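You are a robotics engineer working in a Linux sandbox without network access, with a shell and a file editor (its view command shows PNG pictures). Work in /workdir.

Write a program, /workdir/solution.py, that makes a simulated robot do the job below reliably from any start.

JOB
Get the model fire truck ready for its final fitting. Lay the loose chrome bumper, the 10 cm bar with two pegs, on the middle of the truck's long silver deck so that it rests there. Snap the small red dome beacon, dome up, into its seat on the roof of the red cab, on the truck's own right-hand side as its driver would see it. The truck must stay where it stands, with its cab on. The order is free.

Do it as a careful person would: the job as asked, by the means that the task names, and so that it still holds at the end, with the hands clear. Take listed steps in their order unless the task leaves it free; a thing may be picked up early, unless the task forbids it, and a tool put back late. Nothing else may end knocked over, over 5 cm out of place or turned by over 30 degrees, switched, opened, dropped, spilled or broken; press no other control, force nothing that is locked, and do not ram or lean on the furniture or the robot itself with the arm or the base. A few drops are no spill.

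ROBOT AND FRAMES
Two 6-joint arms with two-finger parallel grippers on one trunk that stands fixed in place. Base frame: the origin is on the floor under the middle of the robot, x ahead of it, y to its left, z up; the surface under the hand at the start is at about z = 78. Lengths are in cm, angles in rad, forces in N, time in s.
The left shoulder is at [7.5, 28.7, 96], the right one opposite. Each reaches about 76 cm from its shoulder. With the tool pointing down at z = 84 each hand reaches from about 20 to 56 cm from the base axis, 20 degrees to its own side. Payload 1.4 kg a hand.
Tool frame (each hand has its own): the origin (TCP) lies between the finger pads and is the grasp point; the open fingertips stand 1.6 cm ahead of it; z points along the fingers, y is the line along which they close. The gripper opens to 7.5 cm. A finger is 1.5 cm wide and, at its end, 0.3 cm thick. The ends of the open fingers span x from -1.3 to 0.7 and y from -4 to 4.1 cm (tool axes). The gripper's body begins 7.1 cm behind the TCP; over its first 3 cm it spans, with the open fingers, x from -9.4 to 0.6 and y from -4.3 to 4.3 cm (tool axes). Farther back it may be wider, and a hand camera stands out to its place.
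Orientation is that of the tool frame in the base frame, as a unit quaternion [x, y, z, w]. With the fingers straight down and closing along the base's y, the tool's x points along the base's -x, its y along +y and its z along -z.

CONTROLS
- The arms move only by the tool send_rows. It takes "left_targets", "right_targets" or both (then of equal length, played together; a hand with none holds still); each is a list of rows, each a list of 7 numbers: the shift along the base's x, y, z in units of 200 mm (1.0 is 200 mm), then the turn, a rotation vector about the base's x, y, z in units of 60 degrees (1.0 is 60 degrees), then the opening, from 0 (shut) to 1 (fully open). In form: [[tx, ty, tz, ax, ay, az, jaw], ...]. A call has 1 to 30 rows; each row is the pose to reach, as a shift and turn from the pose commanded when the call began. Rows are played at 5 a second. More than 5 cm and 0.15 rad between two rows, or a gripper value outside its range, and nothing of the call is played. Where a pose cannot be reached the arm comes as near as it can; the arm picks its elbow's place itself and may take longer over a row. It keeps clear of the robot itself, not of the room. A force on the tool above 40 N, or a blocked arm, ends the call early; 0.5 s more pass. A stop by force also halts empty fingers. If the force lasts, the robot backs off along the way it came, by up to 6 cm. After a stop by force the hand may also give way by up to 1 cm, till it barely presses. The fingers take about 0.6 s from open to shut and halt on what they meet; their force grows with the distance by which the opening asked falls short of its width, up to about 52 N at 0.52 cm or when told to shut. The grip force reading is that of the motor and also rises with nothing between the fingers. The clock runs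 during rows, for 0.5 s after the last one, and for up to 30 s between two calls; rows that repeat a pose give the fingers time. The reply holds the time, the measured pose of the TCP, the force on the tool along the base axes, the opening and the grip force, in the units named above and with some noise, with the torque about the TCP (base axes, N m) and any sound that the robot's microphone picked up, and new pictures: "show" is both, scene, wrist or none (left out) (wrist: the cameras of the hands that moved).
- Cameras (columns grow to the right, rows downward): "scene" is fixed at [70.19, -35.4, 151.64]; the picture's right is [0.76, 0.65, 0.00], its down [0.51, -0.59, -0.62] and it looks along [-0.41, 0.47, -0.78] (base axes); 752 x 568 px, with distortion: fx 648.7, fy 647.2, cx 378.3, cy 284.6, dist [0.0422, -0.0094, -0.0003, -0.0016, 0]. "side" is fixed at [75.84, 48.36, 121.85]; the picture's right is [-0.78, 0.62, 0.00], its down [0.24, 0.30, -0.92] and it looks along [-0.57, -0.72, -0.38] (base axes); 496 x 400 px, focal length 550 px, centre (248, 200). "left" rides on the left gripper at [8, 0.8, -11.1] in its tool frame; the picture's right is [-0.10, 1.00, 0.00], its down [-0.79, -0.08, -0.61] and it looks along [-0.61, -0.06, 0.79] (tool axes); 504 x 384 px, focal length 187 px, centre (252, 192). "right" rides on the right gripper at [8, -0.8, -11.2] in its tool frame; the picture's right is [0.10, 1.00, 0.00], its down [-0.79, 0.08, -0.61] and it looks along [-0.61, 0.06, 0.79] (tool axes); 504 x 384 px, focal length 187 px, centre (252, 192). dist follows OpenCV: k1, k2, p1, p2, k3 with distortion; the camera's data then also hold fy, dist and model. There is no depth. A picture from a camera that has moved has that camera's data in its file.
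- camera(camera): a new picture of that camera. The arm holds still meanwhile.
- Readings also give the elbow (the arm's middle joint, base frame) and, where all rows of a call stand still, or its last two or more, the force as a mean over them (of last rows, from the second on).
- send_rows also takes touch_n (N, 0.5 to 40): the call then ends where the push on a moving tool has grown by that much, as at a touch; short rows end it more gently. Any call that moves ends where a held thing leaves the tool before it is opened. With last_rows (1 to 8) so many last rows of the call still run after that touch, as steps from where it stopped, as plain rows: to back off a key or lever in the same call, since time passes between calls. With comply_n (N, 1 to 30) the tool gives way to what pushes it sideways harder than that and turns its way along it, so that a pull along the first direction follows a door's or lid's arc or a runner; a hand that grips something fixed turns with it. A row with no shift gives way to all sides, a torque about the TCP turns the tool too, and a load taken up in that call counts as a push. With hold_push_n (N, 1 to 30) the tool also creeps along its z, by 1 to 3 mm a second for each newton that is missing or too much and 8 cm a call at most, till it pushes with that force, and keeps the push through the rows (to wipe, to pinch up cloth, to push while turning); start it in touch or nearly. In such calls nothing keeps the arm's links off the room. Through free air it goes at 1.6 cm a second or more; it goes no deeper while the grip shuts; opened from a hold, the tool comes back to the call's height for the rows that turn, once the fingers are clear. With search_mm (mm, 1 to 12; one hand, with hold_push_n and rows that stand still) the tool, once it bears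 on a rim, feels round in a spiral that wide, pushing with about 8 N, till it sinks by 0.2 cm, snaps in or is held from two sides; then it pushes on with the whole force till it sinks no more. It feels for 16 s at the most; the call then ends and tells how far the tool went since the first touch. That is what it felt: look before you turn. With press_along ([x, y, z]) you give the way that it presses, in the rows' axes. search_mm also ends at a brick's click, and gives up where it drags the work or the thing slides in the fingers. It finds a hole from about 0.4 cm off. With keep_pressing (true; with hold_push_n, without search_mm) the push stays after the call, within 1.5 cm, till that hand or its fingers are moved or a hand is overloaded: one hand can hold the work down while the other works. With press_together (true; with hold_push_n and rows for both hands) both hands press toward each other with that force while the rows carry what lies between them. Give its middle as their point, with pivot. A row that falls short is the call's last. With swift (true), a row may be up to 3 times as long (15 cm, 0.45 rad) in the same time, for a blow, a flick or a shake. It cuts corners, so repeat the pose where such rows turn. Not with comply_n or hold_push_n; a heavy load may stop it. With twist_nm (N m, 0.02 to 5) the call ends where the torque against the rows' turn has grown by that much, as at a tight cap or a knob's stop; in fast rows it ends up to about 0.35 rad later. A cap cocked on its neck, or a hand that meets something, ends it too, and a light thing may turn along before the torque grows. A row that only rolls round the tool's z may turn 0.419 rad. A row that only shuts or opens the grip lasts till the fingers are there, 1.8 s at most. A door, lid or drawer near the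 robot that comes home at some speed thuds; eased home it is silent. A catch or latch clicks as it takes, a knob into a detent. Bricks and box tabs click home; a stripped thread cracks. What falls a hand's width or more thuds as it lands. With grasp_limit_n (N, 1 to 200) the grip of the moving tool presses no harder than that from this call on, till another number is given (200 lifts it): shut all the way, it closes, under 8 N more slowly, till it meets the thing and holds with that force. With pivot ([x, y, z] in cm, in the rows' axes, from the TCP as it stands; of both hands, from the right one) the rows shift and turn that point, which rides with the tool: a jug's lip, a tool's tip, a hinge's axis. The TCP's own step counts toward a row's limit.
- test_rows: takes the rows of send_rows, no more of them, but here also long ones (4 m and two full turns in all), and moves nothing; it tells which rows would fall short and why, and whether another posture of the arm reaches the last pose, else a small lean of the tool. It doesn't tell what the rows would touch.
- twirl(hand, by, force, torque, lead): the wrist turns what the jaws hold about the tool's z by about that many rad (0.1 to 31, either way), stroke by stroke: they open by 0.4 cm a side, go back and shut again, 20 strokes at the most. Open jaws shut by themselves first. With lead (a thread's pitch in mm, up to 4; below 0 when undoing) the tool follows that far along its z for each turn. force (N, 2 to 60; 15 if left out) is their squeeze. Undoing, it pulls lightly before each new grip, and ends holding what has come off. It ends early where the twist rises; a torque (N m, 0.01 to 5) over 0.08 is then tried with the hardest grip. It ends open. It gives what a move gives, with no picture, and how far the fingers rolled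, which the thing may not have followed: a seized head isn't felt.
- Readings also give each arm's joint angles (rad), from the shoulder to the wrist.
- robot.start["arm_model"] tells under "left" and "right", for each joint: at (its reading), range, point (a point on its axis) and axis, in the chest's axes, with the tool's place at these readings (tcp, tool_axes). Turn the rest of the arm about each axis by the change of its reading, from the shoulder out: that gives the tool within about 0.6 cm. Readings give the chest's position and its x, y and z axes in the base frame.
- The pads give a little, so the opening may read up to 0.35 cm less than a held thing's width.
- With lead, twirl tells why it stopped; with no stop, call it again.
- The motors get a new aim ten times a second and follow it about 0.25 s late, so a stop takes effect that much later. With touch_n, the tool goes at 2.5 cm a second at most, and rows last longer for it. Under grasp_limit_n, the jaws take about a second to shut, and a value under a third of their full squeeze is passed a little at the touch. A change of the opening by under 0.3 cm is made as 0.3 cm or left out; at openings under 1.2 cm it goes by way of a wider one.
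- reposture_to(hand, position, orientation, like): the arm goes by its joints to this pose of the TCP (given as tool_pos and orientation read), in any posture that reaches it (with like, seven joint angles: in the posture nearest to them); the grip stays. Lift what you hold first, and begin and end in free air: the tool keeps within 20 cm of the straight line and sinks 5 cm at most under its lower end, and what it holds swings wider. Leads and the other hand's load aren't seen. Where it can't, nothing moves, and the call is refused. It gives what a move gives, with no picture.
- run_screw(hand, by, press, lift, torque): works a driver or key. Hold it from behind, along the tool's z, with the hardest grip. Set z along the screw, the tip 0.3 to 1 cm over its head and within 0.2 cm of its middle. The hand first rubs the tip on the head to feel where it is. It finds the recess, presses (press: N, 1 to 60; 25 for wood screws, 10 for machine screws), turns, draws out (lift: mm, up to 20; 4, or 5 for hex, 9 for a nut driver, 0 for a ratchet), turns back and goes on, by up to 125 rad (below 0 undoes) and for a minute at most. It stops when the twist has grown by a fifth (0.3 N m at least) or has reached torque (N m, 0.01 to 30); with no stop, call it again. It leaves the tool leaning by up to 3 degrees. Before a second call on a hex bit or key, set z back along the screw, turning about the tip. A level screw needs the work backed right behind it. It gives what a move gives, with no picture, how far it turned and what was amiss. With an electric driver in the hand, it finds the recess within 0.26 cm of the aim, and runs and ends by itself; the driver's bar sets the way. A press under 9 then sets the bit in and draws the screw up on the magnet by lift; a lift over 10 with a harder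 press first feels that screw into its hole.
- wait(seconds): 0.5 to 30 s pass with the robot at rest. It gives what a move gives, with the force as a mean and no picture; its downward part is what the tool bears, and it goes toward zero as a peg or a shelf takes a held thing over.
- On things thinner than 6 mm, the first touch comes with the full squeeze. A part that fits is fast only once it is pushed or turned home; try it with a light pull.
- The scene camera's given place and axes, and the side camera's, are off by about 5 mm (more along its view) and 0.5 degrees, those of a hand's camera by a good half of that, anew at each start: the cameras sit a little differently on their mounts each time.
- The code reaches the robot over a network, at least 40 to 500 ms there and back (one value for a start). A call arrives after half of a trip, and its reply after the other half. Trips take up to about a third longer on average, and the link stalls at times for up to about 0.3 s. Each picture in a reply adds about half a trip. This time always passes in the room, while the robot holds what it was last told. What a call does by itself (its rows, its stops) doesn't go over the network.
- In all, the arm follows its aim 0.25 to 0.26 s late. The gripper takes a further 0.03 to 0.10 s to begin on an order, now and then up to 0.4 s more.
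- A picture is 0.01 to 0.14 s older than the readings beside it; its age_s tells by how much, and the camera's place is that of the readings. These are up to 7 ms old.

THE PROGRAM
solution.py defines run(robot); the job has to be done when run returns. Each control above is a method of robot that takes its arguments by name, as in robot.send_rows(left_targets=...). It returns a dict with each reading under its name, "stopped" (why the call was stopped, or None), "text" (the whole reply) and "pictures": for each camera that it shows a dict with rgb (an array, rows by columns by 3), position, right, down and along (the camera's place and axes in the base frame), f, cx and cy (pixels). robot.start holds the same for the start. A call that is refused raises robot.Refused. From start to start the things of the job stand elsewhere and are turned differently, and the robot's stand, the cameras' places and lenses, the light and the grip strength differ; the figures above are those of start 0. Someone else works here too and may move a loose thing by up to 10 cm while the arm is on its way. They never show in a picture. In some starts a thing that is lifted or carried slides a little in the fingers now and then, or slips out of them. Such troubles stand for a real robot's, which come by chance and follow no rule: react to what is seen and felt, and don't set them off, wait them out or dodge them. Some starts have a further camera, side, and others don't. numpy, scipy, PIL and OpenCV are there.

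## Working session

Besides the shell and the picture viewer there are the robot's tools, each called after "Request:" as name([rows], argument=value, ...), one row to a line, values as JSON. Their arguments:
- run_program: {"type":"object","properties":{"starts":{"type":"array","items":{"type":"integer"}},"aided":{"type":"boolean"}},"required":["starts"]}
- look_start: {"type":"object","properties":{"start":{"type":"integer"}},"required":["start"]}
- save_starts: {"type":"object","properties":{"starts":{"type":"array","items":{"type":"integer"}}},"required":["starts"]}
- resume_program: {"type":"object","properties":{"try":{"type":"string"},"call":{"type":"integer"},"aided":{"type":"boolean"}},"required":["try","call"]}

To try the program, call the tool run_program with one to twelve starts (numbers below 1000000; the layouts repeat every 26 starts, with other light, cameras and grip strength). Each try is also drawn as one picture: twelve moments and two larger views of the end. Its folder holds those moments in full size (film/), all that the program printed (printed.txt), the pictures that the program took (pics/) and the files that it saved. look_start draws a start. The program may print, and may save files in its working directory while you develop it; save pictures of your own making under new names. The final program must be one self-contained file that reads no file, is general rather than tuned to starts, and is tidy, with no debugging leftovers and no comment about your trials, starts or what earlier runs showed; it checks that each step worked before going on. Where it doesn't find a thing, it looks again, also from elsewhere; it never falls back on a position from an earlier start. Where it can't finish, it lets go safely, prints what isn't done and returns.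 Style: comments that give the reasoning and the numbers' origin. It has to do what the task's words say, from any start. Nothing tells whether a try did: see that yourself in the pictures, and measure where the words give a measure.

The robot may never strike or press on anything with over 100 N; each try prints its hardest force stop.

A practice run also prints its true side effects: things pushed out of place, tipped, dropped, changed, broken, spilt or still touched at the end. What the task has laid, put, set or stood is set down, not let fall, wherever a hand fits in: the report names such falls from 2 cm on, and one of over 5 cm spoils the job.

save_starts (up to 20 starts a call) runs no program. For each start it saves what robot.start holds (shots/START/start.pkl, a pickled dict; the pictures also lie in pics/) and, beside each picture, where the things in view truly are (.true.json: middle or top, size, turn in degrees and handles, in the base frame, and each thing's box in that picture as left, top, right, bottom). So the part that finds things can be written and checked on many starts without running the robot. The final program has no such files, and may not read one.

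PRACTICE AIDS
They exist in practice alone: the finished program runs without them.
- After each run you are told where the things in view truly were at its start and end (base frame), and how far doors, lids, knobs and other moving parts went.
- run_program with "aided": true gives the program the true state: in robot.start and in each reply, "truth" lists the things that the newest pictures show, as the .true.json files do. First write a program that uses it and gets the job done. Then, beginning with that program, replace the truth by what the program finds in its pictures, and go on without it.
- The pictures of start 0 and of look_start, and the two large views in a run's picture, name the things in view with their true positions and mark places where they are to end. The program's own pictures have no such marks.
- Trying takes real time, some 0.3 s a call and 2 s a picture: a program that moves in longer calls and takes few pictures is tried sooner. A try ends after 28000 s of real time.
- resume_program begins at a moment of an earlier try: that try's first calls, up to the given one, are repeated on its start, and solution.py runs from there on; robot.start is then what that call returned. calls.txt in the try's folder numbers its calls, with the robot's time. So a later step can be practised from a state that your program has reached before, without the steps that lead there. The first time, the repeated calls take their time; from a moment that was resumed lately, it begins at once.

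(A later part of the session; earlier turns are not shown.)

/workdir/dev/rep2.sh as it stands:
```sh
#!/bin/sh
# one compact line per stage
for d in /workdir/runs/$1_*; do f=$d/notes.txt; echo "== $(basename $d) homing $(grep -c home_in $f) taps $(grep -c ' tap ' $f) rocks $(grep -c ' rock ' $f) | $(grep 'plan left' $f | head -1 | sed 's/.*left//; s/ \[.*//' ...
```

Request:
run_program(starts=[200,201,202,204,208,213], aided=true)

```text
start 200: the program ran to its end; ended at 99 s after 44 calls; force stops 3, the hardest at 40 N; side effects: none; picture: runs/102_start200/film.png
truly, at the start (base frame, cm): chrome bumper middle [52.4, -20.5, 79.4], turned 152.0 degrees; truck deck top [40.2, -8.8, 83.8], turned -90.0 degrees; truck cab middle [40.0, 9.8, 83.8], turned -90.0 degrees; front left wheel middle [35.8, 7.5, 80.1], turned to -0.0 degrees (shut 0.0, open 360.0); boom rest middle [40.0, 2.3, 85.1], turned -90.0 degrees; front right wheel middle [44.2, 7.5, 80.1], turned to -0.0 degrees (shut 0.0, open 360.0); model fire truck middle [39.9, -7.9, 82.1], turned -90.0 degrees; rear left wheel middle [36.5, -20.4, 80.1], turned to -0.0 degrees (shut 0.0, open 360.0); roof beacon middle [52.0, 7.0, 78.6], turned -90.0 degrees; rear right wheel middle [43.4, -20.4, 80.1], turned to -0.0 degrees (shut 0.0, open 360.0); wax tin middle [60.5, -48.0, 78.7], turned -90.0 degrees; dusting brush middle [55.7, -68.4, 78.5], turned -89.0 degrees
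truly, at the end (base frame, cm): chrome bumper middle [40.3, -9.1, 85.0], turned 179.0 degrees; truck deck top [40.2, -8.8, 83.8], turned -90.0 degrees; truck cab middle [40.0, 9.8, 83.8], turned -90.0 degrees; rear left wheel middle [36.5, -20.4, 80.1], turned to -0.6 degrees (shut 0.0, open 360.0); rear right wheel middle [43.4, -20.4, 80.1], turned to -0.6 degrees (shut 0.0, open 360.0); front left wheel middle [35.8, 7.5, 80.1], turned to -0.6 degrees (shut 0.0, open 360.0); wax tin middle [60.5, -48.0, 78.7], turned -90.0 degrees; model fire truck middle [39.9, -7.9, 82.1], turned -90.0 degrees; front right wheel middle [44.2, 7.5, 80.1], turned to -0.7 degrees (shut 0.0, open 360.0); boom rest middle [40.0, 2.4, 85.1], turned -90.0 degrees; clothes peg leg middle [57.1, 59.0, 79.0], turned to -0.0 degrees (shut 0.0, open 14.0)
truly, parts that move: front left wheel turns from 0 (shut) to 360 (open) degrees: -0 at the start, -0.6 to -0 on the way, -0.6 at the end; front right wheel turns from 0 (shut) to 360 (open) degrees: -0 at the start, -0.7 to -0 on the way, -0.7 at the end; rear left wheel turns from 0 (shut) to 360 (open) degrees: -0 at the start, -0.6 to -0 on the way, -0.6 at the end; rear right wheel turns from 0 (shut) to 360 (open) degrees: -0 at the start, -0.6 to -0 on the way, -0.6 at the end; clothes peg leg turns from 0 (shut) to 14 (open) degrees: -0 at the start, -0 to -0 on the way, -0 at the end; boom turns from 0 (shut) to 45 (open) degrees: 0 at the start, 0 to 0 on the way, 0 at the end
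   #24 stopped in row 5 (right hand): the force on the tool passed its limit at 40 N (the readings are from after the stop); the commanded pose is now the me
Setback: the right arm was stopped: stopped in row 5 (right hand): the force on the tool passed its limit at 40 N (the readings are from after the stop); the commanded pose is now the measured one
   #25 stopped in row 2 (right hand): the force on the tool passed its limit at 40 N (the readings are from after the stop); the commanded pose is now the me
Setback: the right arm was stopped: stopped in row 2 (right hand): the force on the tool passed its limit at 40 N (the readings are from after the stop); the commanded pose is now the measured one
   #26 stopped in row 5 (right hand): the force on the tool passed its limit at 40 N (the readings are from after the stop); the commanded pose is now the me
Setback: the right arm was stopped: stopped in row 5 (right hand): the force on the tool passed its limit at 40 N (the readings are from after the stop); the commanded pose is now the measured one

start 201: the program ran to its end; ended at 127 s after 52 calls; force stops 1, the hardest at 40 N; side effects: none; picture: runs/102_start201/film.png
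truly, at the start (base frame, cm): chrome bumper middle [51.6, -29.4, 79.2], turned -173.0 degrees; truck deck top [40.2, -13.8, 83.8], turned -90.0 degrees; truck cab middle [40.0, 4.8, 83.8], turned -90.0 degrees; front left wheel middle [35.8, 2.5, 80.1], turned to -0.0 degrees (shut 0.0, open 360.0); boom rest middle [40.0, -2.7, 85.1], turned -90.0 degrees; front right wheel middle [44.2, 2.5, 80.1], turned to -0.0 degrees (shut 0.0, open 360.0); model fire truck middle [39.9, -12.9, 82.1], turned -90.0 degrees; rear left wheel middle [36.5, -25.4, 80.1], turned to -0.0 degrees (shut 0.0, open 360.0); roof beacon middle [52.0, 2.0, 78.6], turned -90.0 degrees; rear right wheel middle [43.4, -25.4, 80.1], turned to -0.0 degrees (shut 0.0, open 360.0); wax tin middle [60.5, -53.0, 78.7], turned -90.0 degrees
truly, at the end (base frame, cm): chrome bumper middle [40.4, -13.9, 85.0], turned 180.0 degrees; truck deck top [40.2, -14.0, 83.8], turned -90.0 degrees; truck cab middle [40.0, 4.6, 83.8], turned -90.0 degrees; rear left wheel middle [36.5, -25.6, 80.1], turned to 5.6 degrees (shut 0.0, open 360.0); rear right wheel middle [43.4, -25.6, 80.1], turned to 5.6 degrees (shut 0.0, open 360.0); model fire truck middle [39.9, -13.1, 82.1], turned -90.0 degrees; boom rest middle [40.0, -2.9, 85.1], turned -90.0 degrees; clothes peg leg middle [57.1, 54.0, 79.0], turned to -0.0 degrees (shut 0.0, open 14.0); clothes peg middle [57.0, 53.5, 78.4], turned -95.0 degrees
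truly, parts that move: front left wheel turns from 0 (shut) to 360 (open) degrees: -0 at the start, -0 to 5.6 on the way, 5.6 at the end; front right wheel turns from 0 (shut) to 360 (open) degrees: -0 at the start, -0 to 5.6 on the way, 5.6 at the end; rear left wheel turns from 0 (shut) to 360 (open) degrees: -0 at the start, -0 to 5.6 on the way, 5.6 at the end; rear right wheel turns from 0 (shut) to 360 (open) degrees: -0 at the start, -0 to 5.6 on the way, 5.6 at the end; clothes peg leg turns from 0 (shut) to 14 (open) degrees: -0 at the start, -0 to -0 on the way, -0 at the end
Setback: the bumper has been moved
   #34 stopped in row 10 (right hand): the force on the tool passed its limit at 40 N (the readings are from after the stop); the commanded pose is now the m
Setback: the right arm was stopped: stopped in row 10 (right hand): the force on the tool passed its limit at 40 N (the readings are from after the stop); the commanded pose is now the measured one

start 202: the program ran to its end; ended at 212 s after 92 calls; force stops 0; side effects: bumper was dropped, not set down; chrome bumper was let fall 7 cm into its place; picture: runs/102_start202/film.png
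truly, at the start (base frame, cm): chrome bumper middle [56.6, -19.3, 79.4], turned 124.0 degrees; truck deck top [45.2, -3.8, 83.8], turned -90.0 degrees; truck cab middle [45.0, 14.8, 83.8], turned -90.0 degrees; front left wheel middle [40.8, 12.5, 80.1], turned to -0.0 degrees (shut 0.0, open 360.0); boom rest middle [45.0, 7.3, 85.1], turned -90.0 degrees; model fire truck middle [44.9, -2.9, 82.1], turned -90.0 degrees; front right wheel middle [49.2, 12.5, 80.1], turned to -0.0 degrees (shut 0.0, open 360.0); roof beacon middle [57.0, 12.0, 78.6], turned -90.0 degrees; rear left wheel middle [41.5, -15.4, 80.1], turned to -0.0 degrees (shut 0.0, open 360.0); rear right wheel middle [48.4, -15.4, 80.1], turned to -0.0 degrees (shut 0.0, open 360.0); wax tin middle [65.5, -43.0, 78.7], turned -90.0 degrees
truly, at the end (base frame, cm): chrome bumper middle [47.8, -23.1, 79.4], turned 133.0 degrees; truck deck top [41.9, -7.2, 83.8], turned -101.0 degrees; truck cab middle [45.1, 11.0, 83.8], turned -100.0 degrees; rear left wheel middle [36.2, -18.0, 80.1], turned to 5.7 degrees (shut 0.0, open 360.0); rear right wheel middle [43.0, -19.2, 80.1], turned to 7.6 degrees (shut 0.0, open 360.0); model fire truck middle [41.8, -6.3, 82.1], turned -101.0 degrees; boom rest middle [43.5, 3.8, 85.1], turned -101.0 degrees
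truly, parts that move: front left wheel turns from 0 (shut) to 360 (open) degrees: -0 at the start, -3.7 to 64.1 on the way, 64 at the end; front right wheel turns from 0 (shut) to 360 (open) degrees: -0 at the start, -0.7 to 56.3 on the way, 56.3 at the end; rear left wheel turns from 0 (shut) to 360 (open) degrees: -0 at the start, -5 to 5.7 on the way, 5.7 at the end; rear right wheel turns from 0 (shut) to 360 (open) degrees: -0 at the start, -3.8 to 7.6 on the way, 7.6 at the end; boom turns from 0 (shut) to 45 (open) degrees: 0 at the start, 0 to 0 on the way, 0 at the end
Setback: the right arm doesn't get to where it was sent
Setback: the right arm doesn't get to where it was sent
Setback: the right arm doesn't get to where it was sent
   #32 stopped in row 6 (right hand): the held thing left the tool; the commanded pose is now the measured one
Setback: the right arm was stopped: stopped in row 6 (right hand): the held thing left the tool; the commanded pose is now the measured one
Setback: the bumper is not in the fingers
Setback: the bumper is not in the fingers
Not done: the bumper is not in the deck's middle

start 204: the program ran to its end; ended at 122 s after 62 calls; force stops 0; side effects: none; picture: runs/102_start204/film.png
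truly, at the start (base frame, cm): chrome bumper middle [56.7, -16.0, 79.4], turned -63.0 degrees; truck deck top [45.2, -8.8, 83.8], turned -90.0 degrees; truck cab middle [45.0, 9.8, 83.8], turned -90.0 degrees; front left wheel middle [40.8, 7.5, 80.1], turned to -0.0 degrees (shut 0.0, open 360.0); boom rest middle [45.0, 2.3, 85.1], turned -90.0 degrees; front right wheel middle [49.2, 7.5, 80.1], turned to -0.0 degrees (shut 0.0, open 360.0); model fire truck middle [44.9, -7.9, 82.1], turned -90.0 degrees; roof beacon middle [57.0, 7.0, 78.6], turned -90.0 degrees; rear left wheel middle [41.5, -20.4, 80.1], turned to -0.0 degrees (shut 0.0, open 360.0); rear right wheel middle [48.4, -20.4, 80.1], turned to -0.0 degrees (shut 0.0, open 360.0)
truly, at the end (base frame, cm): chrome bumper middle [45.3, -8.7, 85.0], turned -177.0 degrees; truck deck top [45.2, -8.6, 83.8], turned -90.0 degrees; truck cab middle [45.0, 10.0, 83.8], turned -90.0 degrees; rear left wheel middle [41.5, -20.2, 80.1], turned to -5.6 degrees (shut 0.0, open 360.0); rear right wheel middle [48.4, -20.2, 80.1], turned to -5.6 degrees (shut 0.0, open 360.0); front left wheel middle [40.8, 7.7, 80.1], turned to -5.6 degrees (shut 0.0, open 360.0); model fire truck middle [44.9, -7.7, 82.1], turned -90.0 degrees
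truly, parts that move: front left wheel turns from 0 (shut) to 360 (open) degrees: -0 at the start, -5.7 to -0 on the way, -5.6 at the end; front right wheel turns from 0 (shut) to 360 (open) degrees: -0 at the start, -5.7 to -0 on the way, -5.6 at the end; rear left wheel turns from 0 (shut) to 360 (open) degrees: -0 at the start, -5.7 to -0 on the way, -5.6 at the end; rear right wheel turns from 0 (shut) to 360 (open) degrees: -0 at the start, -5.7 to -0 on the way, -5.6 at the end; boom turns from 0 (shut) to 45 (open) degrees: 0 at the start, 0 to 0 on the way, 0 at the end
Setback: test drop

start 208: the program ran to its end; ended at 189 s after 78 calls; force stops 0; side effects: none; picture: runs/102_start208/film.png
truly, at the start (base frame, cm): chrome bumper middle [51.4, -10.1, 79.4], turned 105.0 degrees; truck deck top [40.2, -13.8, 83.8], turned -90.0 degrees; truck cab middle [40.0, 4.8, 83.8], turned -90.0 degrees; model fire truck middle [39.9, -12.9, 82.1], turned -90.0 degrees; boom rest middle [40.0, -2.7, 85.1], turned -90.0 degrees; rear left wheel middle [36.5, -25.4, 80.1], turned to -0.0 degrees (shut 0.0, open 360.0); front left wheel middle [35.8, 2.5, 80.1], turned to -0.0 degrees (shut 0.0, open 360.0); rear right wheel middle [43.4, -25.4, 80.1], turned to -0.0 degrees (shut 0.0, open 360.0); front right wheel middle [44.2, 2.5, 80.1], turned to -0.0 degrees (shut 0.0, open 360.0); roof beacon middle [52.0, 2.0, 78.6], turned -90.0 degrees
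truly, at the end (base frame, cm): chrome bumper middle [41.1, -13.5, 85.6], turned -88.0 degrees; truck deck top [40.2, -14.0, 83.8], turned -90.0 degrees; truck cab middle [40.0, 4.6, 83.8], turned -90.0 degrees; rear left wheel middle [36.5, -25.6, 80.1], turned to 5.6 degrees (shut 0.0, open 360.0); rear right wheel middle [43.4, -25.6, 80.1], turned to 5.6 degrees (shut 0.0, open 360.0); model fire truck middle [39.9, -13.1, 82.1], turned -90.0 degrees; boom rest middle [40.0, -2.9, 85.1], turned -90.0 degrees; clothes peg leg middle [57.1, 54.0, 79.0], turned to -0.0 degrees (shut 0.0, open 14.0); clothes peg middle [57.0, 53.5, 78.4], turned -95.0 degrees; wax tin middle [60.5, -53.0, 78.7], turned -90.0 degrees
truly, parts that move: rear left wheel turns from 0 (shut) to 360 (open) degrees: -0 at the start, -0 to 5.6 on the way, 5.6 at the end; front left wheel turns from 0 (shut) to 360 (open) degrees: -0 at the start, -0 to -0 on the way, -0 at the end; rear right wheel turns from 0 (shut) to 360 (open) degrees: -0 at the start, -0 to 5.7 on the way, 5.6 at the end; front right wheel turns from 0 (shut) to 360 (open) degrees: -0 at the start, -0 to 5.7 on the way, 5.6 at the end; clothes peg leg turns from 0 (shut) to 14 (open) degrees: -0 at the start, -0 to -0 on the way, -0 at the end
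Setback: test drop

start 213: the program ran to its end; ended at 112 s after 62 calls; force stops 0; side effects: none; picture: runs/102_start213/film.png
truly, at the start (base frame, cm): chrome bumper middle [51.8, -8.2, 79.4], turned 76.0 degrees; truck deck top [40.2, -3.8, 83.8], turned -90.0 degrees; truck cab middle [40.0, 14.8, 83.8], turned -90.0 degrees; boom rest middle [40.0, 7.3, 85.1], turned -90.0 degrees; front left wheel middle [35.8, 12.5, 80.1], turned to -0.0 degrees (shut 0.0, open 360.0); front right wheel middle [44.2, 12.5, 80.1], turned to -0.0 degrees (shut 0.0, open 360.0); model fire truck middle [39.9, -2.9, 82.1], turned -90.0 degrees; roof beacon middle [52.0, 12.0, 78.6], turned -90.0 degrees; rear left wheel middle [36.5, -15.4, 80.1], turned to -0.0 degrees (shut 0.0, open 360.0); rear right wheel middle [43.4, -15.4, 80.1], turned to -0.0 degrees (shut 0.0, open 360.0); wax tin middle [60.5, -43.0, 78.7], turned -90.0 degrees; dusting brush middle [55.7, -63.4, 78.5], turned -89.0 degrees; cement brush middle [59.5, -61.1, 78.3], turned -92.0 degrees; wide paint brush middle [63.0, -61.2, 78.4], turned -86.0 degrees
truly, at the end (base frame, cm): chrome bumper middle [40.3, -4.1, 85.0], turned 1.0 degrees; truck deck top [40.2, -3.8, 83.8], turned -90.0 degrees; truck cab middle [40.0, 14.8, 83.8], turned -90.0 degrees; rear left wheel middle [36.5, -15.4, 80.1], turned to -0.4 degrees (shut 0.0, open 360.0); rear right wheel middle [43.4, -15.4, 80.1], turned to -0.4 degrees (shut 0.0, open 360.0); front left wheel middle [35.8, 12.5, 80.1], turned to -0.4 degrees (shut 0.0, open 360.0); boom rest middle [40.0, 7.4, 85.1], turned -90.0 degrees; front right wheel middle [44.2, 12.5, 80.1], turned to -0.4 degrees (shut 0.0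, open 360.0); wax tin middle [60.5, -43.0, 78.7], turned -90.0 degrees
truly, parts that move: front left wheel turns from 0 (shut) to 360 (open) degrees: -0 at the start, -0.5 to -0 on the way, -0.4 at the end; front right wheel turns from 0 (shut) to 360 (open) degrees: -0 at the start, -0.5 to -0 on the way, -0.4 at the end; rear left wheel turns from 0 (shut) to 360 (open) degrees: -0 at the start, -0.5 to -0 on the way, -0.4 at the end; rear right wheel turns from 0 (shut) to 360 (open) degrees: -0 at the start, -0.5 to -0 on the way, -0.4 at the end
Setback: test drop
```

```bash
cd /workdir/dev; ./rep2.sh 102; wc -l src/*; ls /workdir/runs | tail -8
```

```text
== 102_start200 homing 5 taps 0 rocks 0 |   |  right (24.47 (-90 10 (-0.15 0 0) 2.80 0) 0 0 0)  w 1.38 t3 y152  | bu[  0.3 -18.9  85. ] t0 y179
#24 TROUBLE lay_bumper the right arm was stopped: stopped in row 5 (right hand): the force on the tool passed its limit at 40 N (the readings are from after the stop); the commanded pose is 
#25 TROUBLE lay_bumper the right arm was stopped: stopped in row 2 (right hand): the force on the tool passed its limit at 40 N (the readings are from after the stop); the commanded pose is 
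#26 TROUBLE lay_bumper the right arm was stopped: stopped in row 5 (right hand): the force on the tool passed its limit at 40 N (the readings are from after the stop); the commanded pose is 
== 102_start201 homing 4 taps 0 rocks 0 |   |  right (24.60 (-90 10 (-0.15 0 0) 2.80 0) 0 0 0)  w 1.42 t0 y-173  | bu[  0.4 -18.5  85. ] t0 y180
#10 TROUBLE lay_bumper the bumper has been moved be[12. -2.8 78.6] t0 y-90> bu[ 10.9 -24.5 79.2] t0 y-173 
#34 TROUBLE lay_bumper the right arm was stopped: stopped in row 10 (right hand): the force on the tool passed its limit at 40 N (the readings are from after the stop); the commanded pose is
== 102_start202 homing 9 taps 0 rocks 0 |   |  right (75.42 (90 30 (0 0 0) 4.50 0) 0 0 8)  w 1.41 t3 y123 w 0.0 t120 y133 w 0.0 t120 y133  | 
#26 TROUBLE lay_bumper the right arm doesn't get to where it was sent be[12. -2.8 78.6] t0 y-90> bu[ 9.7 -34.8 80.3] t34 y119 
#28 TROUBLE lay_bumper the right arm doesn't get to where it was sent be[12. -2.8 78.6] t0 y-90> bu[ 7.8 -34.8 80.4] t36 y115 
#30 TROUBLE lay_bumper the right arm doesn't get to where it was sent be[11.8 -2.6 78.6] t0 y-90> bu[ 4.9 -35.1 80.7] t37 y111 
#32 TROUBLE lay_bumper the right arm was stopped: stopped in row 6 (right hand): the held thing left the tool; the commanded pose is now the measured one be[11.8 0.3 78.6] t0 y-90> bu[ 2.6 -
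#62 TROUBLE lay_bumper the bumper is not in the fingers be[11.9 0.5 78.6] t0 y-90> bu[ 2.7 -34.6 79.4] t120 y133 
#87 TROUBLE lay_bumper the bumper is not in the fingers be[12. 1. 78.6] t0 y-90> bu[ 2.8 -34.1 79.4] t120 y133 
== 102_start204 homing 7 taps 0 rocks 0 |   |  right (56.24 (180 10 (2.00 0 0) 3.90 8) 0 4 0)  w 1.41 t3 y-63 w 2.58 t2 y-55  | bu[  0.3 -18.7  85. ] t0 y-177
#29 TROUBLE lay_bumper test drop be[12. -2.8 78.6] t0 y-90> bu[ 12.3 -26.3 79.4] t3 y-57 
== 102_start208 homing 7 taps 0 rocks 0 |   |  right (28.62 (-90 30 (0 0 0) 4.50 0) 0 4 0)  w 2.61 t3 y104 w 0.79 t89 y176  | bu[  1.1 -18.1  85.6] t90 y-88
#33 TROUBLE lay_bumper test drop be[12. -2.8 78.6] t0 y-90> bu[ 11.7 -17.1 79.9] t90 y-167 
== 102_start213 homing 7 taps 0 rocks 0 |   |  right (40.26 (0 10 (2.00 0 0) 3.90 8) 0 8 0)  w 1.41 t2 y77 w 2.59 t2 y78  | bu[  0.3 -18.9  85. ] t0 y1
#32 TROUBLE lay_bumper test drop be[12. -2.8 78.6] t0 y-90> bu[ 11.6 -22.8 79.4] t2 y77 
   84 src/a_head.py
  274 src/b_vis.py
  134 src/c_find.py
  358 src/d_arm.py
  748 src/e_job.py
   49 src/z_dev.py
 1647 total
100_start189
101_start189
102_start200
102_start201
102_start202
102_start204
102_start208
102_start213
```

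```bash
cd /workdir/dev; cat src/e_job.py
```

```text
# ---------------------------------------------------------------- ways of handling

ROOF_MIDDLE = np.array([0.0, 0.0, 87.0])
TABLE_AREA = np.array([8.0, -15.0, TABLE]), 34  # middle and radius of all that the hands can reach
DECK_AREA = DECK_MIDDLE, 21
HOLD_DOWN = np.array([0.5, -27.0, DECK_Z])  # just ahead of the rear axle, so that all wheels bear
BUMPER_GOAL = DECK_MIDDLE + [0.3, 0, 0]     # a little away from the step
BUMPER_MIDDLE = np.array([(PEG_END - BAR_WIDTH / 2) / 2, 0, 0])  # of the whole of it, pegs included
TOUCHING = 0.8       # fingers that are to touch the deck are planned this high, so as not to count as a clash
MOVED_BY = 12        # somebody may shift a loose part by 10 cm
HOVER = 4.5          # from here a hand has its last wide look, 2 cm over the bumper's lamps
BAR_HOVER = 6.5      # from here the fingers hide none of the bumper
TOUCH_GAP = 0.16     # the fingertips' outline stays this far above what they rest on
GIVE = 0.06          # pressed on it, they read about this much lower than they are
DOME_GRIP_Z = 0.68   # the fingers' ends over the table: under 0.6 they clip the rim, over 0.8 the round top
DOME_STRADDLE = 2.8  # a centimetre of room on each side of the beacon
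TAP_FORCE = 4        # N: enough to sink the peg through the joints' friction
SNAP_FORCE = 9       # N: more than the seat's catch takes
TIP_MIDDLE = np.mean(TIP_X)
# The beacon snaps in only within some 3 degrees of upright, and may sit crooked in the fingers: by up
# to 20 degrees about their closing line, less the other way. This honeycomb covers all of that.
TILTS = 5 * np.array([(ahead + aside % 2 / 2, 0.87 * aside) for aside in range(-2, 3) for ahead in range(-4, 5)])

# The ways to take the bumper: the hand's yaw from the pegs' direction and how far it may differ from
# that (degrees), where in the bumper's frame the fingers go, and their opening as they come down. They
# go across the bar, between the pegs or at the strip's nearer end, or else round both pegs.
# Costs count like degrees of lean.
Grip = collections.namedtuple("Grip", "yaw skew at straddle cost")
GRIPS = [Grip(-90, 10, (-0.15, 0, 0), 2.8, 0), Grip(90, 10, (-0.15, 0, 0), 2.8, 0),
         Grip(-90, 10, (-0.1, 2.4, 0), 2.8, 10), Grip(90, 10, (-0.1, -2.4, 0), 2.8, 10),
         Grip(0, 10, (2.0, 0, 0), 3.9, 8), Grip(180, 10, (2.0, 0, 0), 3.9, 8)]
# Fallen on its face, it has its pegs out of the way, but its place is known less well.
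FALLEN_GRIPS = [Grip(yaw, 30, (0, y, 0), 4.5, 4 * abs(y)) for yaw in (-90, 90) for y in (-2, 0, 2)]
# A part in a hand: its middle and balls round it in the tool's frame, the tool's axes for setting
# it down, and the joints with which it was taken.
Load = collections.namedtuple("Load", "middle balls axes taken")


def lowest_tip(R, opening):
    """The height of the fingers' lowest corner over the TCP (below 0)."""
    return min(R[2] @ [x, side * opening / 2, TIP_Z] for x in TIP_X for side in (-1, 1))


def over(place, R, grip_x, height, opening):
    """The TCP's place that puts the point grip_x of the fingers' end edge straight above place,
    with their lowest corner at that height over it."""
    p = place - R @ [grip_x, 0, TIP_Z]
    return np.r_[p[:2], place[2] + height - lowest_tip(R, opening)]


def cheapest(choices, rate):
    """Of the choices, each a cost followed by the arguments of rate, the one that costs least
    once rate's cost is added; or None."""
    best = np.inf, None
    for cost, *choice in sorted(choices):
        if cost < best[0]:
            best = min(best, (cost + rate(*choice), *choice), key=lambda rated: rated[0])
    return best if best[0] < np.inf else None


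def standing_cost(hand, place, R, grip_x, opening, elbow):
    """What it costs to stand at place: coming near the truck, and bending the elbow less than
    the given angle (rad). A stretched arm jumps by millimetres whenever it is told anything."""
    p = over(place, R, grip_x, 0, opening)
    gap = min(hand.clearance(p + z * UP, R, opening, table=False) for z in (0, 2, HOVER))
    q = hand.solve(p, R, 0.06) if gap > 0.3 else None
    return np.inf if q is None else 30 * max(0, 1.6 - gap) + 100 * max(0, elbow - q[2])


def within(aside, up=np.inf):
    """A test whether an error is that small (cm)."""
    return lambda error: length(error[:2]) < aside and abs(error[2]) < up


def home_in(hand, aim, measure, good, tries, openings=None):
    """Slide in again and again, correcting the aim, till the error that measure() gives (cm, in
    the truck's frame) passes good(error). Gives the aim and whether it passed."""
    for count in range(tries):
        hand.slide_in(aim, openings=openings)
        error = measure()
        note("  home_in", error)
        if good(error):
            return aim, True
        # Later errors are mostly chance, which should not be followed in full.
        share = 0.85 if count < 1 or length(error) > 0.6 else 0.5 if count < 4 else 0.3
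        aim = hand.moved(aim, share * error)
    return aim, False


def feel(hand, aim, level):
    """From aim, go down till the fingers meet a surface near that level. The camera gives its
    height only to some millimetres, and a grip needs it to one.
    Gives the aim at which they just touch; the hand is left pressing with about 6 N."""
    def height():
        p, R = hand.pose()
        return p[2] + lowest_tip(R, hand.opening) + GIVE - TOUCH_GAP - level

    start = height()
    for below in (0.9, 1.4, 1.9):
        hand.slide_in(hand.moved(aim, -(start + below) * UP), max(1, start + below))
        found = height()
        note("touch", hand, below, found)
        if found + below > 0.7:  # held up by more than friction could
            hand.offset = hand.offset - found * UP
            return hand.moved(aim, (found - start) * UP)
    raise Trouble("the fingers don't meet the surface")


def let_go(hand):
    """Open slowly and only as far as needed, and draw the fingers up."""
    width = hand.read("gripper_width")
    hand.send([hand.aim] * 5, np.linspace(width, min(width + 1.4, FULL_OPEN), 5))
    hand.load = None
    hand.rise(4)


def park(hand):
    """Take the hand back beside the robot, with what it holds."""
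    if hand.opening == 0 and (not hand.holds() or hand.load is None):
        let_go(hand)
    if np.abs(hand.joints() - hand.parking()).max() > 0.2:
        hand.rise(3)
        hand.travel(hand.parking())


class Pinch:
    """Brings a hand's pads round the standing beacon. It topples at a touch and can be held only
    by a band some 3 mm high, so the hand is placed to half a millimetre before it shuts."""

    def __init__(self, hand, dome, grip_x):
        self.hand, self.dome, self.grip_x = hand, dome, grip_x
        self.touching = None  # a picture taken with the fingers on the table
        self.heights = []     # the hand's offset in height, by each picture since
        self.sags = []        # how far under its aim the hand stood each time

    def error(self, height):
        """From the fingers to their place round the dome, with their ends at that height."""
        hand = self.hand
        view = hand.look()
        if self.touching and (fitted := align_with_table(view, self.touching)):
            self.heights.append(hand.offset[2] + fitted.place[2] - view.place[2])
            hand.offset[2] = np.median(self.heights)
        hand.sight_fingers(afresh=False)
        view = hand.placed()
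        pixel = measure_dome(view, self.dome, 1.0)
        if pixel is None:
            raise Trouble("the beacon is not where it was")
        self.dome = view.on_level(pixel, TABLE + DOME_Z)
        p, R = hand.pose()
        return over(self.dome - DOME_Z * UP, R, self.grip_x, height, DOME_WIDTH) - p

    def approach(self):
        """Come down from above and feel for the table on both sides of the beacon. Gives the aim."""
        hand, lift = self.hand, (DOME_GRIP_Z - TOUCH_GAP) * UP
        aim = hand.moved(hand.joints(), self.error(2.0))
        aim, _ = home_in(hand, aim, lambda: self.error(2.0), within(0.25, 0.4), 6)
        aim = hand.moved(feel(hand, aim, TABLE), lift)
        aim, _ = home_in(hand, aim, lambda: self.error(DOME_GRIP_Z), lambda error: length(error) < 0.25, 6)
        # The give varies by a millimetre, so heights are counted from a picture taken at a second touch.
        aim = hand.moved(feel(hand, aim, TABLE), lift)
        self.touching, self.heights = hand.look().carried(np.eye(3), GIVE * UP), [hand.offset[2]]
        return aim

    def centred(self, error):
        """Whether both pads would meet the dome together, and with its middle inside their edges.
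        A hand that has come to rest lower than usual doesn't count, as it springs back up when it shuts."""
        p, R = self.hand.pose()
        x, y, z = R.T @ (self.dome - p)
        steady = len(self.sags) > 4 and self.sags[-1] < np.median(self.sags) + 0.03
        return steady and abs(y) < 0.04 and x < TIP_X[1] - 0.02 and z < TIP_Z - 0.03 and within(0.1, 0.06)(error)

    def settled_error(self, height):
        """The first few orders to the fingers can jolt the arm by a millimetre; later ones don't.
        So a hand that stands well moves them in the air, and is measured again."""
        self.sags.append(self.hand.lag()[2])
        error = self.error(height)
        if not self.centred(error):
            return error
        for opening in (2.0, 1.6, 2.0, 1.6):
            self.hand.set_opening(opening, 1)
        note("  rehearsed", error, self.hand)
        return self.error(height)

    def close(self, aim):
        """Centre the fingers and shut them. Gives the aim and the dome's place in the tool's frame."""
        hand = self.hand
        for height in DOME_GRIP_Z - np.array([0, 0.04, 0.08]):
            if hand.opening == 0:
                hand.set_opening(1.6, 1)
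            aim, there = home_in(hand, aim, lambda: self.settled_error(height), self.centred, 150, (2.6, 1.6))
            if not there:
                raise Trouble("the fingers won't centre on the beacon")
            p, R = hand.pose()
            held = R.T @ (self.dome - p) * [1, 0, 1]
            note("before close", hand, held, len(self.sags), np.percentile(self.heights[1:] or [9], [10, 50, 90]) - self.heights[0])
            hand.set_opening(0, 1)
            hand.look()  #dev
            note("closed", hand, hand.read("gripper_width"), hand.pose()[0] - p)
            # The dome's wall reads 0.6. Less is its round top, by which it would squirt out.
            if not hand.holds() or hand.read("gripper_width") > 0.55:
                break
        return aim, held


class Search:
    """The odds of where the seat's hole lies, as the camera sees it, and of how crooked the beacon
    sits in the fingers. Places are the dome's, counted from where it should be over the seat."""

    def __init__(self, sight, reachable):
        self.along = sight * [1, 1, 0] / length(sight[:2])
        self.across = np.cross(UP, self.along)
        leans = -np.radians(TILTS) @ [self.across, self.along]  # each sets one tilt upright
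        possible = [not lean.any() or reachable(lean) for lean in leans]
        self.tilts, self.leans = TILTS[possible], leans[possible]
        self.grid = level_grid(np.zeros(3), 0.72, 0.03)
        self.untried = np.ones((len(self.leans), *self.grid.shape[:2]))
        self.levels = [0.0]  # how high over the roof each tap seemed to end

    def sunk(self, at):
        """Whether a tap ended deeper than the others by about half of the peg's 0.2 cm."""
        return at @ SEAT_SLOPE < np.median(self.levels) - 0.1

    def tilt_odds(self):
        """Fingers that are too low, as the taps' level shows, clip the rim and tilt it backward."""
        likeliest = np.clip(40 * (np.median(self.levels) - 0.02), -9, 0), 0
        return 1 / (1 + length((self.tilts - likeliest) / (6, 2.5)) ** 2)

    def rockings(self, lean):
        """The changes of lean to try with the peg in the hole, which it enters up to 12 degrees off."""
        off = length(self.leans - lean)
        odds = self.tilt_odds() * np.exp(-0.5 * (off / 0.12) ** 2) * np.where(off == 0, 9, 1)
        return [self.leans[k] - lean for k in np.argsort(-odds) if off[k] < np.radians(12)]

    def after_miss(self, at, lean):
        """Take in a tap that missed, and give the place and the lean for the next."""
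        self.levels.append(at @ SEAT_SLOPE)
        tilts = (lean - self.leans)[:, None, None]
        pegs = at - DOME_Z * np.cross(tilts, UP)
        # A miss halves the odds within the hole's play of 0.5 mm and 4 degrees.
        near = np.hypot(length(tilts) / 0.07, length((self.grid - pegs)[..., :2]) / 0.045)
        self.untried *= 1 - 0.5 * np.exp(-0.5 * near ** 2)
        # The camera is least sure along its view, which drops 1 in 1.6; the taps' level shows that error.
        beyond = np.clip(-1.6 * np.median(self.levels), -0.6, 0.6)
        off = self.grid - beyond * self.along
        far = np.hypot(off @ self.along / (0.1 + 0.2 * abs(beyond)), off @ self.across / 0.07)
        odds = self.untried * (np.exp(-0.5 * far ** 2) + 0.03 * np.exp(-0.5 * (far / 2.5) ** 2))
        odds = np.array([cv2.GaussianBlur(places, (0, 0), 1.7) for places in odds])  # a tap's own scatter
        # A new lean spoils the next tap's aim, so it has to be worth that.
        odds *= self.tilt_odds()[:, None, None] * np.where(length(tilts) == 0, 1.5, 1)
        k, *cell = np.unravel_index(odds.argmax(), odds.shape)
        return self.grid[tuple(cell)], self.leans[k]


# ---------------------------------------------------------------- the job

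class Job:
    def __init__(self, robot):
        self.link = Link(robot)
        self.hands = [Hand(self.link, side) for side in ("left", "right")]
        self.front, self.rear = self.hands  # by the truck's ends; settled once it is found
        self.fixed = [name for name in ("scene", "side") if name in robot.start["pictures"]]
        self.cameras = collections.deque(self.fixed + self.hands)
        self.first_views = [View(robot.start["pictures"][hand.side]) for hand in self.hands]
        self.tried = []   # each grip on the bumper so far: the hand, its yaw and the bumper's place
        self.before = {}  # by fixed camera: a view from before the bumper was touched, its place and its yaw

    # -------- finding the way about

    def survey(self):
        """Fold both arms back, which frees the view, and find the truck."""
        for hand in self.hands:
            hand.follow(hand.between([hand.joints(), hand.parking()]), FULL_OPEN)
        # The fixed cameras' places are the better known; the hands' first pictures are the reserve.
        for view in itertools.chain((self.link.view(name) for name in self.fixed[::-1] * 2), self.first_views):
            _, origin, yaw = find_truck(view)
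            fitted = self.align_fixed(view.inside(turn(UP * yaw), origin))
            if fitted is not None:
                axes = view.axes @ fitted.axes.T
                frame = turn(UP * np.arctan2(axes[1, 0], axes[0, 0]))
< truncated lines 280-469 >
...rch(SEAT - hand.placed().place, lambda lean: hand.leant(aim, lean, hand.load.middle)[2] > 0.5)
        wanted, lean = np.zeros(3), np.zeros(3)
        for _ in range(300):
            leaning = hand.leant(aim, lean, hand.load.middle)
            hand.slide_in(leaning, 1.5)
            hand.press(leaning, TAP_FORCE)
            at, level = -self.seat_error(hand), hand.reading()[0][2]
            note("tap", _, at, at @ SEAT_SLOPE, np.degrees(lean[:2]).round(), hand, hand.read("gripper_width"))
            if self.link.snapped or search.sunk(at):
                yield leaning, search.rockings(lean)
            # Straight up before anything else: the peg may have caught in the hole's mouth.
            hand.press(leaning, 0)
            for height in (1.3, 1.6, 1.9, 2.2):
                hand.send(hand.between([hand.aim, hand.moved(leaning, height * UP)]))
                if hand.reading()[0][2] > level + 0.5:
                    break
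            # This is a light pull, too. If the beacon went home unheard, the loose cab comes along.
            gain = -self.seat_error(hand)[2] - at[2]
            note("  pull", height, hand.reading()[0][2] - level, gain)
            if gain < 0.2:
                self.link.snapped = True
                hand.press(leaning, SNAP_FORCE)
                yield leaning, [np.zeros(3)]
            miss = (wanted - at) * [1, 1, 0]
            likeliest, lean = search.after_miss(at, lean)
            # A small miss is mostly chance.
            aim = hand.moved(aim, likeliest - wanted + miss * (0.7 if length(miss) > 0.25 else 0.4))
            wanted = likeliest

    def snap_in(self, hand, aim, leans):
        """With the peg in the hole, push, and rock till the beacon is upright enough to take.
        Gives whether it is home, with the fingers open round it."""
        peg = hand.load.middle - DOME_Z * hand.load.axes[2]
        for lean in leans:
            leaning = hand.leant(aim, lean, peg)
            if not self.link.snapped:
                hand.press(leaning, SNAP_FORCE)
                self.link.listen()
                note("rock", np.degrees(lean[:2]).round(), hand, self.link.snapped)
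            if self.link.snapped:
                # A strained grip can lever it out again unless the push lasts till the fingers are off.
                hand.set_opening(2.0)
                self.link.listen()
                note("opened", hand, self.link.snapped)
                if self.link.snapped:
                    hand.load = None
                    hand.press(leaning, 0)
                    return True
                hand.set_opening(0)
        return False

    def seat_beacon(self):
        if self.link.snapped:
            return
        hand = self.front
        dome = None if hand.holds() else self.seek_beacon()
        self.hold_truck(self.rear)
        if dome is not None:
            self.take_beacon(hand, dome)
        R = hand.load.axes
        goal = SEAT + DOME_Z * UP - R @ hand.load.middle
        hand.travel(hand.moved(hand.reach(goal, R), 2.5 * UP))
        hand.look()
        hand.sight_truck(afresh=False)
        note("over seat", hand, hand.read("gripper_width"))
        aim, _ = home_in(hand, hand.reach(goal + 0.6 * UP, R), lambda: self.seat_error(hand, 0.6),
                         within(0.15, 0.15), 8)
        # Down by that height and by the peg's length.
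        if not any(self.snap_in(hand, *sunk) for sunk in self.find_hole(hand, hand.moved(aim, -0.85 * UP))):
            raise Trouble("the beacon doesn't snap in")
        hand.rise(3)
        hand.look()  #dev
        note("released", hand, self.link.snapped)
        if not self.link.snapped:
            raise Trouble("the beacon came out again")

    # -------- the bumper

    @staticmethod
    def sight_bumper(view, areas, doubt=0):
        """The bumper's place and yaw, or None; each area is a place on a surface and a radius. The
        camera's height may be off by doubt (cm), which at a grazing angle changes the strip's size."""
        score, place, yaw, level = best_of((*find_bumper(view, near, radius, near[2] + z), near[2])
                                           for near, radius in areas for z in {-doubt, 0, doubt, 2 * doubt})
        # Grain and gleams score about 0.2, the strip 0.3 to 0.9; the fit of its edges then decides.
        found = measure_bumper(view, place, yaw, [0.5, 0.5, 0.05 + doubt / 2]) if score > 0.25 else None
        note("sight bumper", score, place, found)
        if found is None:
            return None
        top = BAR_HEIGHT * UP
        return view.on_level(view.project(found[0] + top), level + BAR_HEIGHT) - top, found[1]

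    def seek_bumper(self):
        """The bumper's place and yaw, and whether it has fallen over."""
        for view in self.views():
            if found := self.sight_bumper(view, [DECK_AREA, TABLE_AREA]):
                return *found, False
        # If it has slipped from the fingers, it may hide its strip. Bare chrome looks like anything,
        # but it shows as a change on the way to the deck: by 0.2 to 0.4, against 0.1 for shadows.
        findings = [(0, None, None)]
        for camera, (before, place, yaw) in self.before.items():
            image = changes(self.link.view(camera), before, place, yaw)
            findings += [find_bar(before, image, *area) for area in ((place, 16), (DECK_MIDDLE, 10))]
        score, place, yaw = best_of(findings)
        note("sight fallen bumper", findings)
        if score < 0.15:
            raise Trouble("the bumper is not to be seen")
        return place, yaw, True

    @staticmethod
    def is_laid(place, yaw):
        """Whether the bumper lies in the deck's middle, clear of the step and of the edge."""
        reach = BAR_HALF * abs(np.sin(yaw)) + BAR_WIDTH / 2
        return length(place - DECK_MIDDLE) < 2.8 and STEP_X - 0.3 < place[0] - reach and place[0] + reach < DECK_HALF

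    @staticmethod
    def plan_deck(hand, grip, pitch):
        """The cost of laying the bumper along the deck with that grip, and the hand's attitude for it."""
        def way_round(yaw):
            R = attitude(yaw + grip.yaw, pitch)
            at = BUMPER_GOAL + turn(UP * np.radians(yaw)) @ (grip.at - BUMPER_MIDDLE) + TOUCHING * UP
            twist = 1 - np.cos(np.radians(yaw + grip.yaw - hand.bearing(at)))
            return standing_cost(hand, at, R, TIP_MIDDLE, 1.5, 0.8) + twist, R

        return min(map(way_round, (0, 180)), key=lambda way: way[0])

    def plan_bumper(self, hand, grips, place, yaw):
        """The most upright way to take the bumper that also reaches the deck: (cost, grip, skew, pitch,
        roll) or None. Skewed fingers turn it as they close; rolled ones lift a pad off it, which costs most."""
        def rate(grip, skew, pitch, roll):
            R = attitude(np.degrees(yaw) + grip.yaw + skew, pitch, roll)
            at = place + turn(UP * yaw) @ grip.at + TOUCHING * UP * over_deck(place)
            return standing_cost(hand, at, R, TIP_MIDDLE, grip.straddle, 0.8)

        # What has failed with the bumper at this place is likely to fail again.
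        failed = [grip_yaw for by, grip_yaw, at in self.tried if by is hand and length(at - place) < 1]
        choices = []
        for grip, pitch in itertools.product(grips, range(-20, 41, 4)):
            cost = grip.cost + 20 * failed.count(grip.yaw) + abs(pitch) + self.plan_deck(hand, grip, pitch)[0]
            rolls = range(-12, 13, 4) if grip.yaw % 180 else [0]  # the pegs are too low for any
            choices += [(cost + 1.5 * abs(skew) + 2.5 * abs(roll), grip, skew, pitch, roll)
                        for skew in range(-grip.skew, grip.skew + 1, 10) for roll in rolls]
        return cheapest(choices, rate)

    def confirm_bumper(self, hand, place, yaw):
        """Where the hand's newest picture shows the bumper, or None. It must be within the hand's own error."""
        found = self.sight_bumper(hand.placed(), [(place, MOVED_BY)], 0.5)
        if found and (length(found[0] - place) > 2.5 or abs(np.sin(found[1] - yaw)) > 0.15):
            raise Trouble("the bumper has been moved")
        return found

    def hover_over_bumper(self, hand, goal, opening, place, yaw, fallen):
        """Take the hand above the joints of goal, see that the bumper is still at place, and correct the
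        hand's pose by it. Gleams or the truck may hide the strip from one point of view.
        Gives whether the pegs are on the side that they seemed to be on from afar."""
        ahead = hand.pose(goal)[1][:, 0] * [-1, -1, 0]
        stands = [hand.moved(goal, (BAR_HOVER + up) * UP + by * ahead) for up in (0, 4) for by in (0, 4, 8)]
        strip = place + np.array([(x, y, BAR_HEIGHT) for x in (-1, 1) for y in (-3, 3)]) @ turn(UP * yaw).T
        free = [q for q in stands if not hand.own.carried(*hand.pose(q)[::-1]).behind_truck(strip, 0).any()]
        if fallen or not free:  # with no strip in view, the truck has to serve as the landmark
            hand.travel(stands[0], opening)
            hand.look()
            hand.sight_truck(afresh=False)
            return True
        for q in free[:3]:
            hand.travel(q, opening)
            hand.look()
            if found := self.confirm_bumper(hand, place, yaw):
                p, R = hand.pose()
                hand.correct(p + place - found[0], turn(UP * np.arctan(np.tan(yaw - found[1]))) @ R)
                return np.cos(yaw - found[1]) > 0
        raise Trouble("the bumper is not where it was")

    def straddle_bumper(self, hand, grip, R, place, yaw):
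        """Come down with the fingers on both sides of the grip's point. Gives the aim and the place
        where the bumper was last seen."""
        def goal(R, height):
            return over(place + turn(UP * yaw) @ grip.at, R, TIP_MIDDLE, height, grip.straddle)

        def error(height):
            nonlocal place
            # Low down, the camera grazes the strip or the fingers hide it; the last place then holds.
            if found := measure_bumper(hand.look(), place, yaw, [0.15, 0.15, 0.15]):
                place = np.r_[found[0][:2], place[2]]
            elif height > 0:
                self.confirm_bumper(hand, place, yaw)
            note("  track bumper", found)
            p, now = hand.pose()
            return goal(now, height) - p

        aim = hand.leant(hand.joints(), UP * turn_between(hand.pose()[1], R)[2], np.zeros(3))
        aim = hand.moved(aim, goal(R, 1.9) - hand.pose()[0])  # about a centimetre over the bar
        aim, _ = home_in(hand, aim, lambda: error(1.9), within(0.2, 0.4), 8)
        # The fingers stay lightly on the surface, which keeps them at the low bar's height.
        aim = hand.moved(feel(hand, aim, place[2]), -0.3 * UP)
        aim, _ = home_in(hand, aim, lambda: error(0) * [1, 1, 0], within(0.3), 6)
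        return aim, place

    def take_bumper(self, place, yaw, fallen):
        """Gives the hand that holds it."""
        grips, middle = (FALLEN_GRIPS, np.zeros(3)) if fallen else (GRIPS, BUMPER_MIDDLE)
        if not fallen:
            self.before = {camera: (self.fixed_view(camera), place, yaw) for camera in self.fixed}
        plans = [(plan[0] + 5 * (hand is self.front), hand)  # the other one is nearer to the deck
                 for hand in self.hands if (plan := self.plan_bumper(hand, grips, place, yaw))]
        if not plans:
            raise Trouble("the bumper is out of reach")
        hand = min(plans, key=lambda plan: plan[0])[1]
        place, yaw = self.sight_bumper(self.lookout(hand, place), [(place, MOVED_BY)]) or (place, yaw)
        for yaw in (yaw, yaw + np.pi):
            plan = self.plan_bumper(hand, grips, place, yaw)
            note("plan", hand.side, plan)
            if plan is None:
                raise Trouble("the bumper is out of reach")
            _, grip, skew, pitch, roll = plan
            self.tried.append((hand, grip.yaw, place))
            R, at_deck = attitude(np.degrees(yaw) + grip.yaw + skew, pitch, roll), self.plan_deck(hand, grip, pitch)[1]
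            goal = hand.reach(over(place + turn(UP * yaw) @ grip.at, R, TIP_MIDDLE, 0, grip.straddle), R)
            if self.hover_over_bumper(hand, goal, grip.straddle, place, yaw, fallen):
                break
        else:
            raise Trouble("the bumper's pegs can't be made out")
        aim, place = self.straddle_bumper(hand, grip, R, place, yaw)
        # Closing lines it up with the pads and centres it between them.
        p, R = hand.pose()
        bar, axes = R.T @ (place - p) * [1, 0, 1], attitude(grip.yaw, pitch).T
        hand.set_opening(0, 3)
        note("closed bumper", hand.read("gripper_width"), bar)
        if hand.holds():
            balls = [(*(bar + axes @ (x, y, 1)), 1) for x, y in ((0, -4), (0, 0), (0, 4), (1.8, -1), (1.8, 1))]
            hand.load = Load(bar + axes @ middle, balls, at_deck, aim)
            hand.rise(1)
            hand.draw_out()
            hand.look()  #dev
            note("lifted bumper", hand.read("gripper_width"))
        if not hand.holds():
            raise Trouble("the bumper is not in the fingers")
        return hand

    def lay_bumper(self):
        hand = next((hand for hand in self.hands if hand.holds()), None)
        if hand is None:
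            place, yaw, fallen = self.seek_bumper()
            if self.is_laid(place, yaw):
                return
            hand = self.take_bumper(place, yaw, fallen)
        R = hand.load.axes
        goal = BUMPER_GOAL + 1.2 * UP - R @ hand.load.middle  # higher than the hand can err
        aim = hand.reach(goal, R)
        hand.travel(hand.moved(aim, 1.5 * UP))
        hand.look()
        hand.sight_truck(afresh=False)
        note("over deck", hand.read("gripper_width"), hand)
        aim, _ = home_in(hand, aim, lambda: goal - hand.pose()[0], lambda error: length(error) < 0.3, 4)
        # The fingertips stood on the table with it, so they meet the deck together.
        hand.press(feel(hand, aim, DECK_Z), 0)
        hand.rise(0.25)  # fingers that open while they bear on the deck would roll the truck
        note("down bumper", hand.read("gripper_width"))
        let_go(hand)
        self.withdraw()
        place, yaw, _ = self.seek_bumper()
        note("final", place, yaw, _)
        if not self.is_laid(place, yaw):
            raise Trouble("the bumper doesn't lie in the deck's middle")


def run(robot):
    job = Job(robot)
    try:
        job.survey()
    except Trouble as trouble:
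        print("Not done: the beacon and the bumper, as", trouble)
        return
    # The beacon comes first, since seating it needs a hand on the deck.
    for step, undone in ((job.seat_beacon, "the beacon is not in its seat"),
                         (job.lay_bumper, "the bumper is not in the deck's middle")):
        if not job.persist(step, 6):
            print("Not done:", undone)
            job.persist(job.put_back, 2)
    job.persist(job.withdraw, 2)
```

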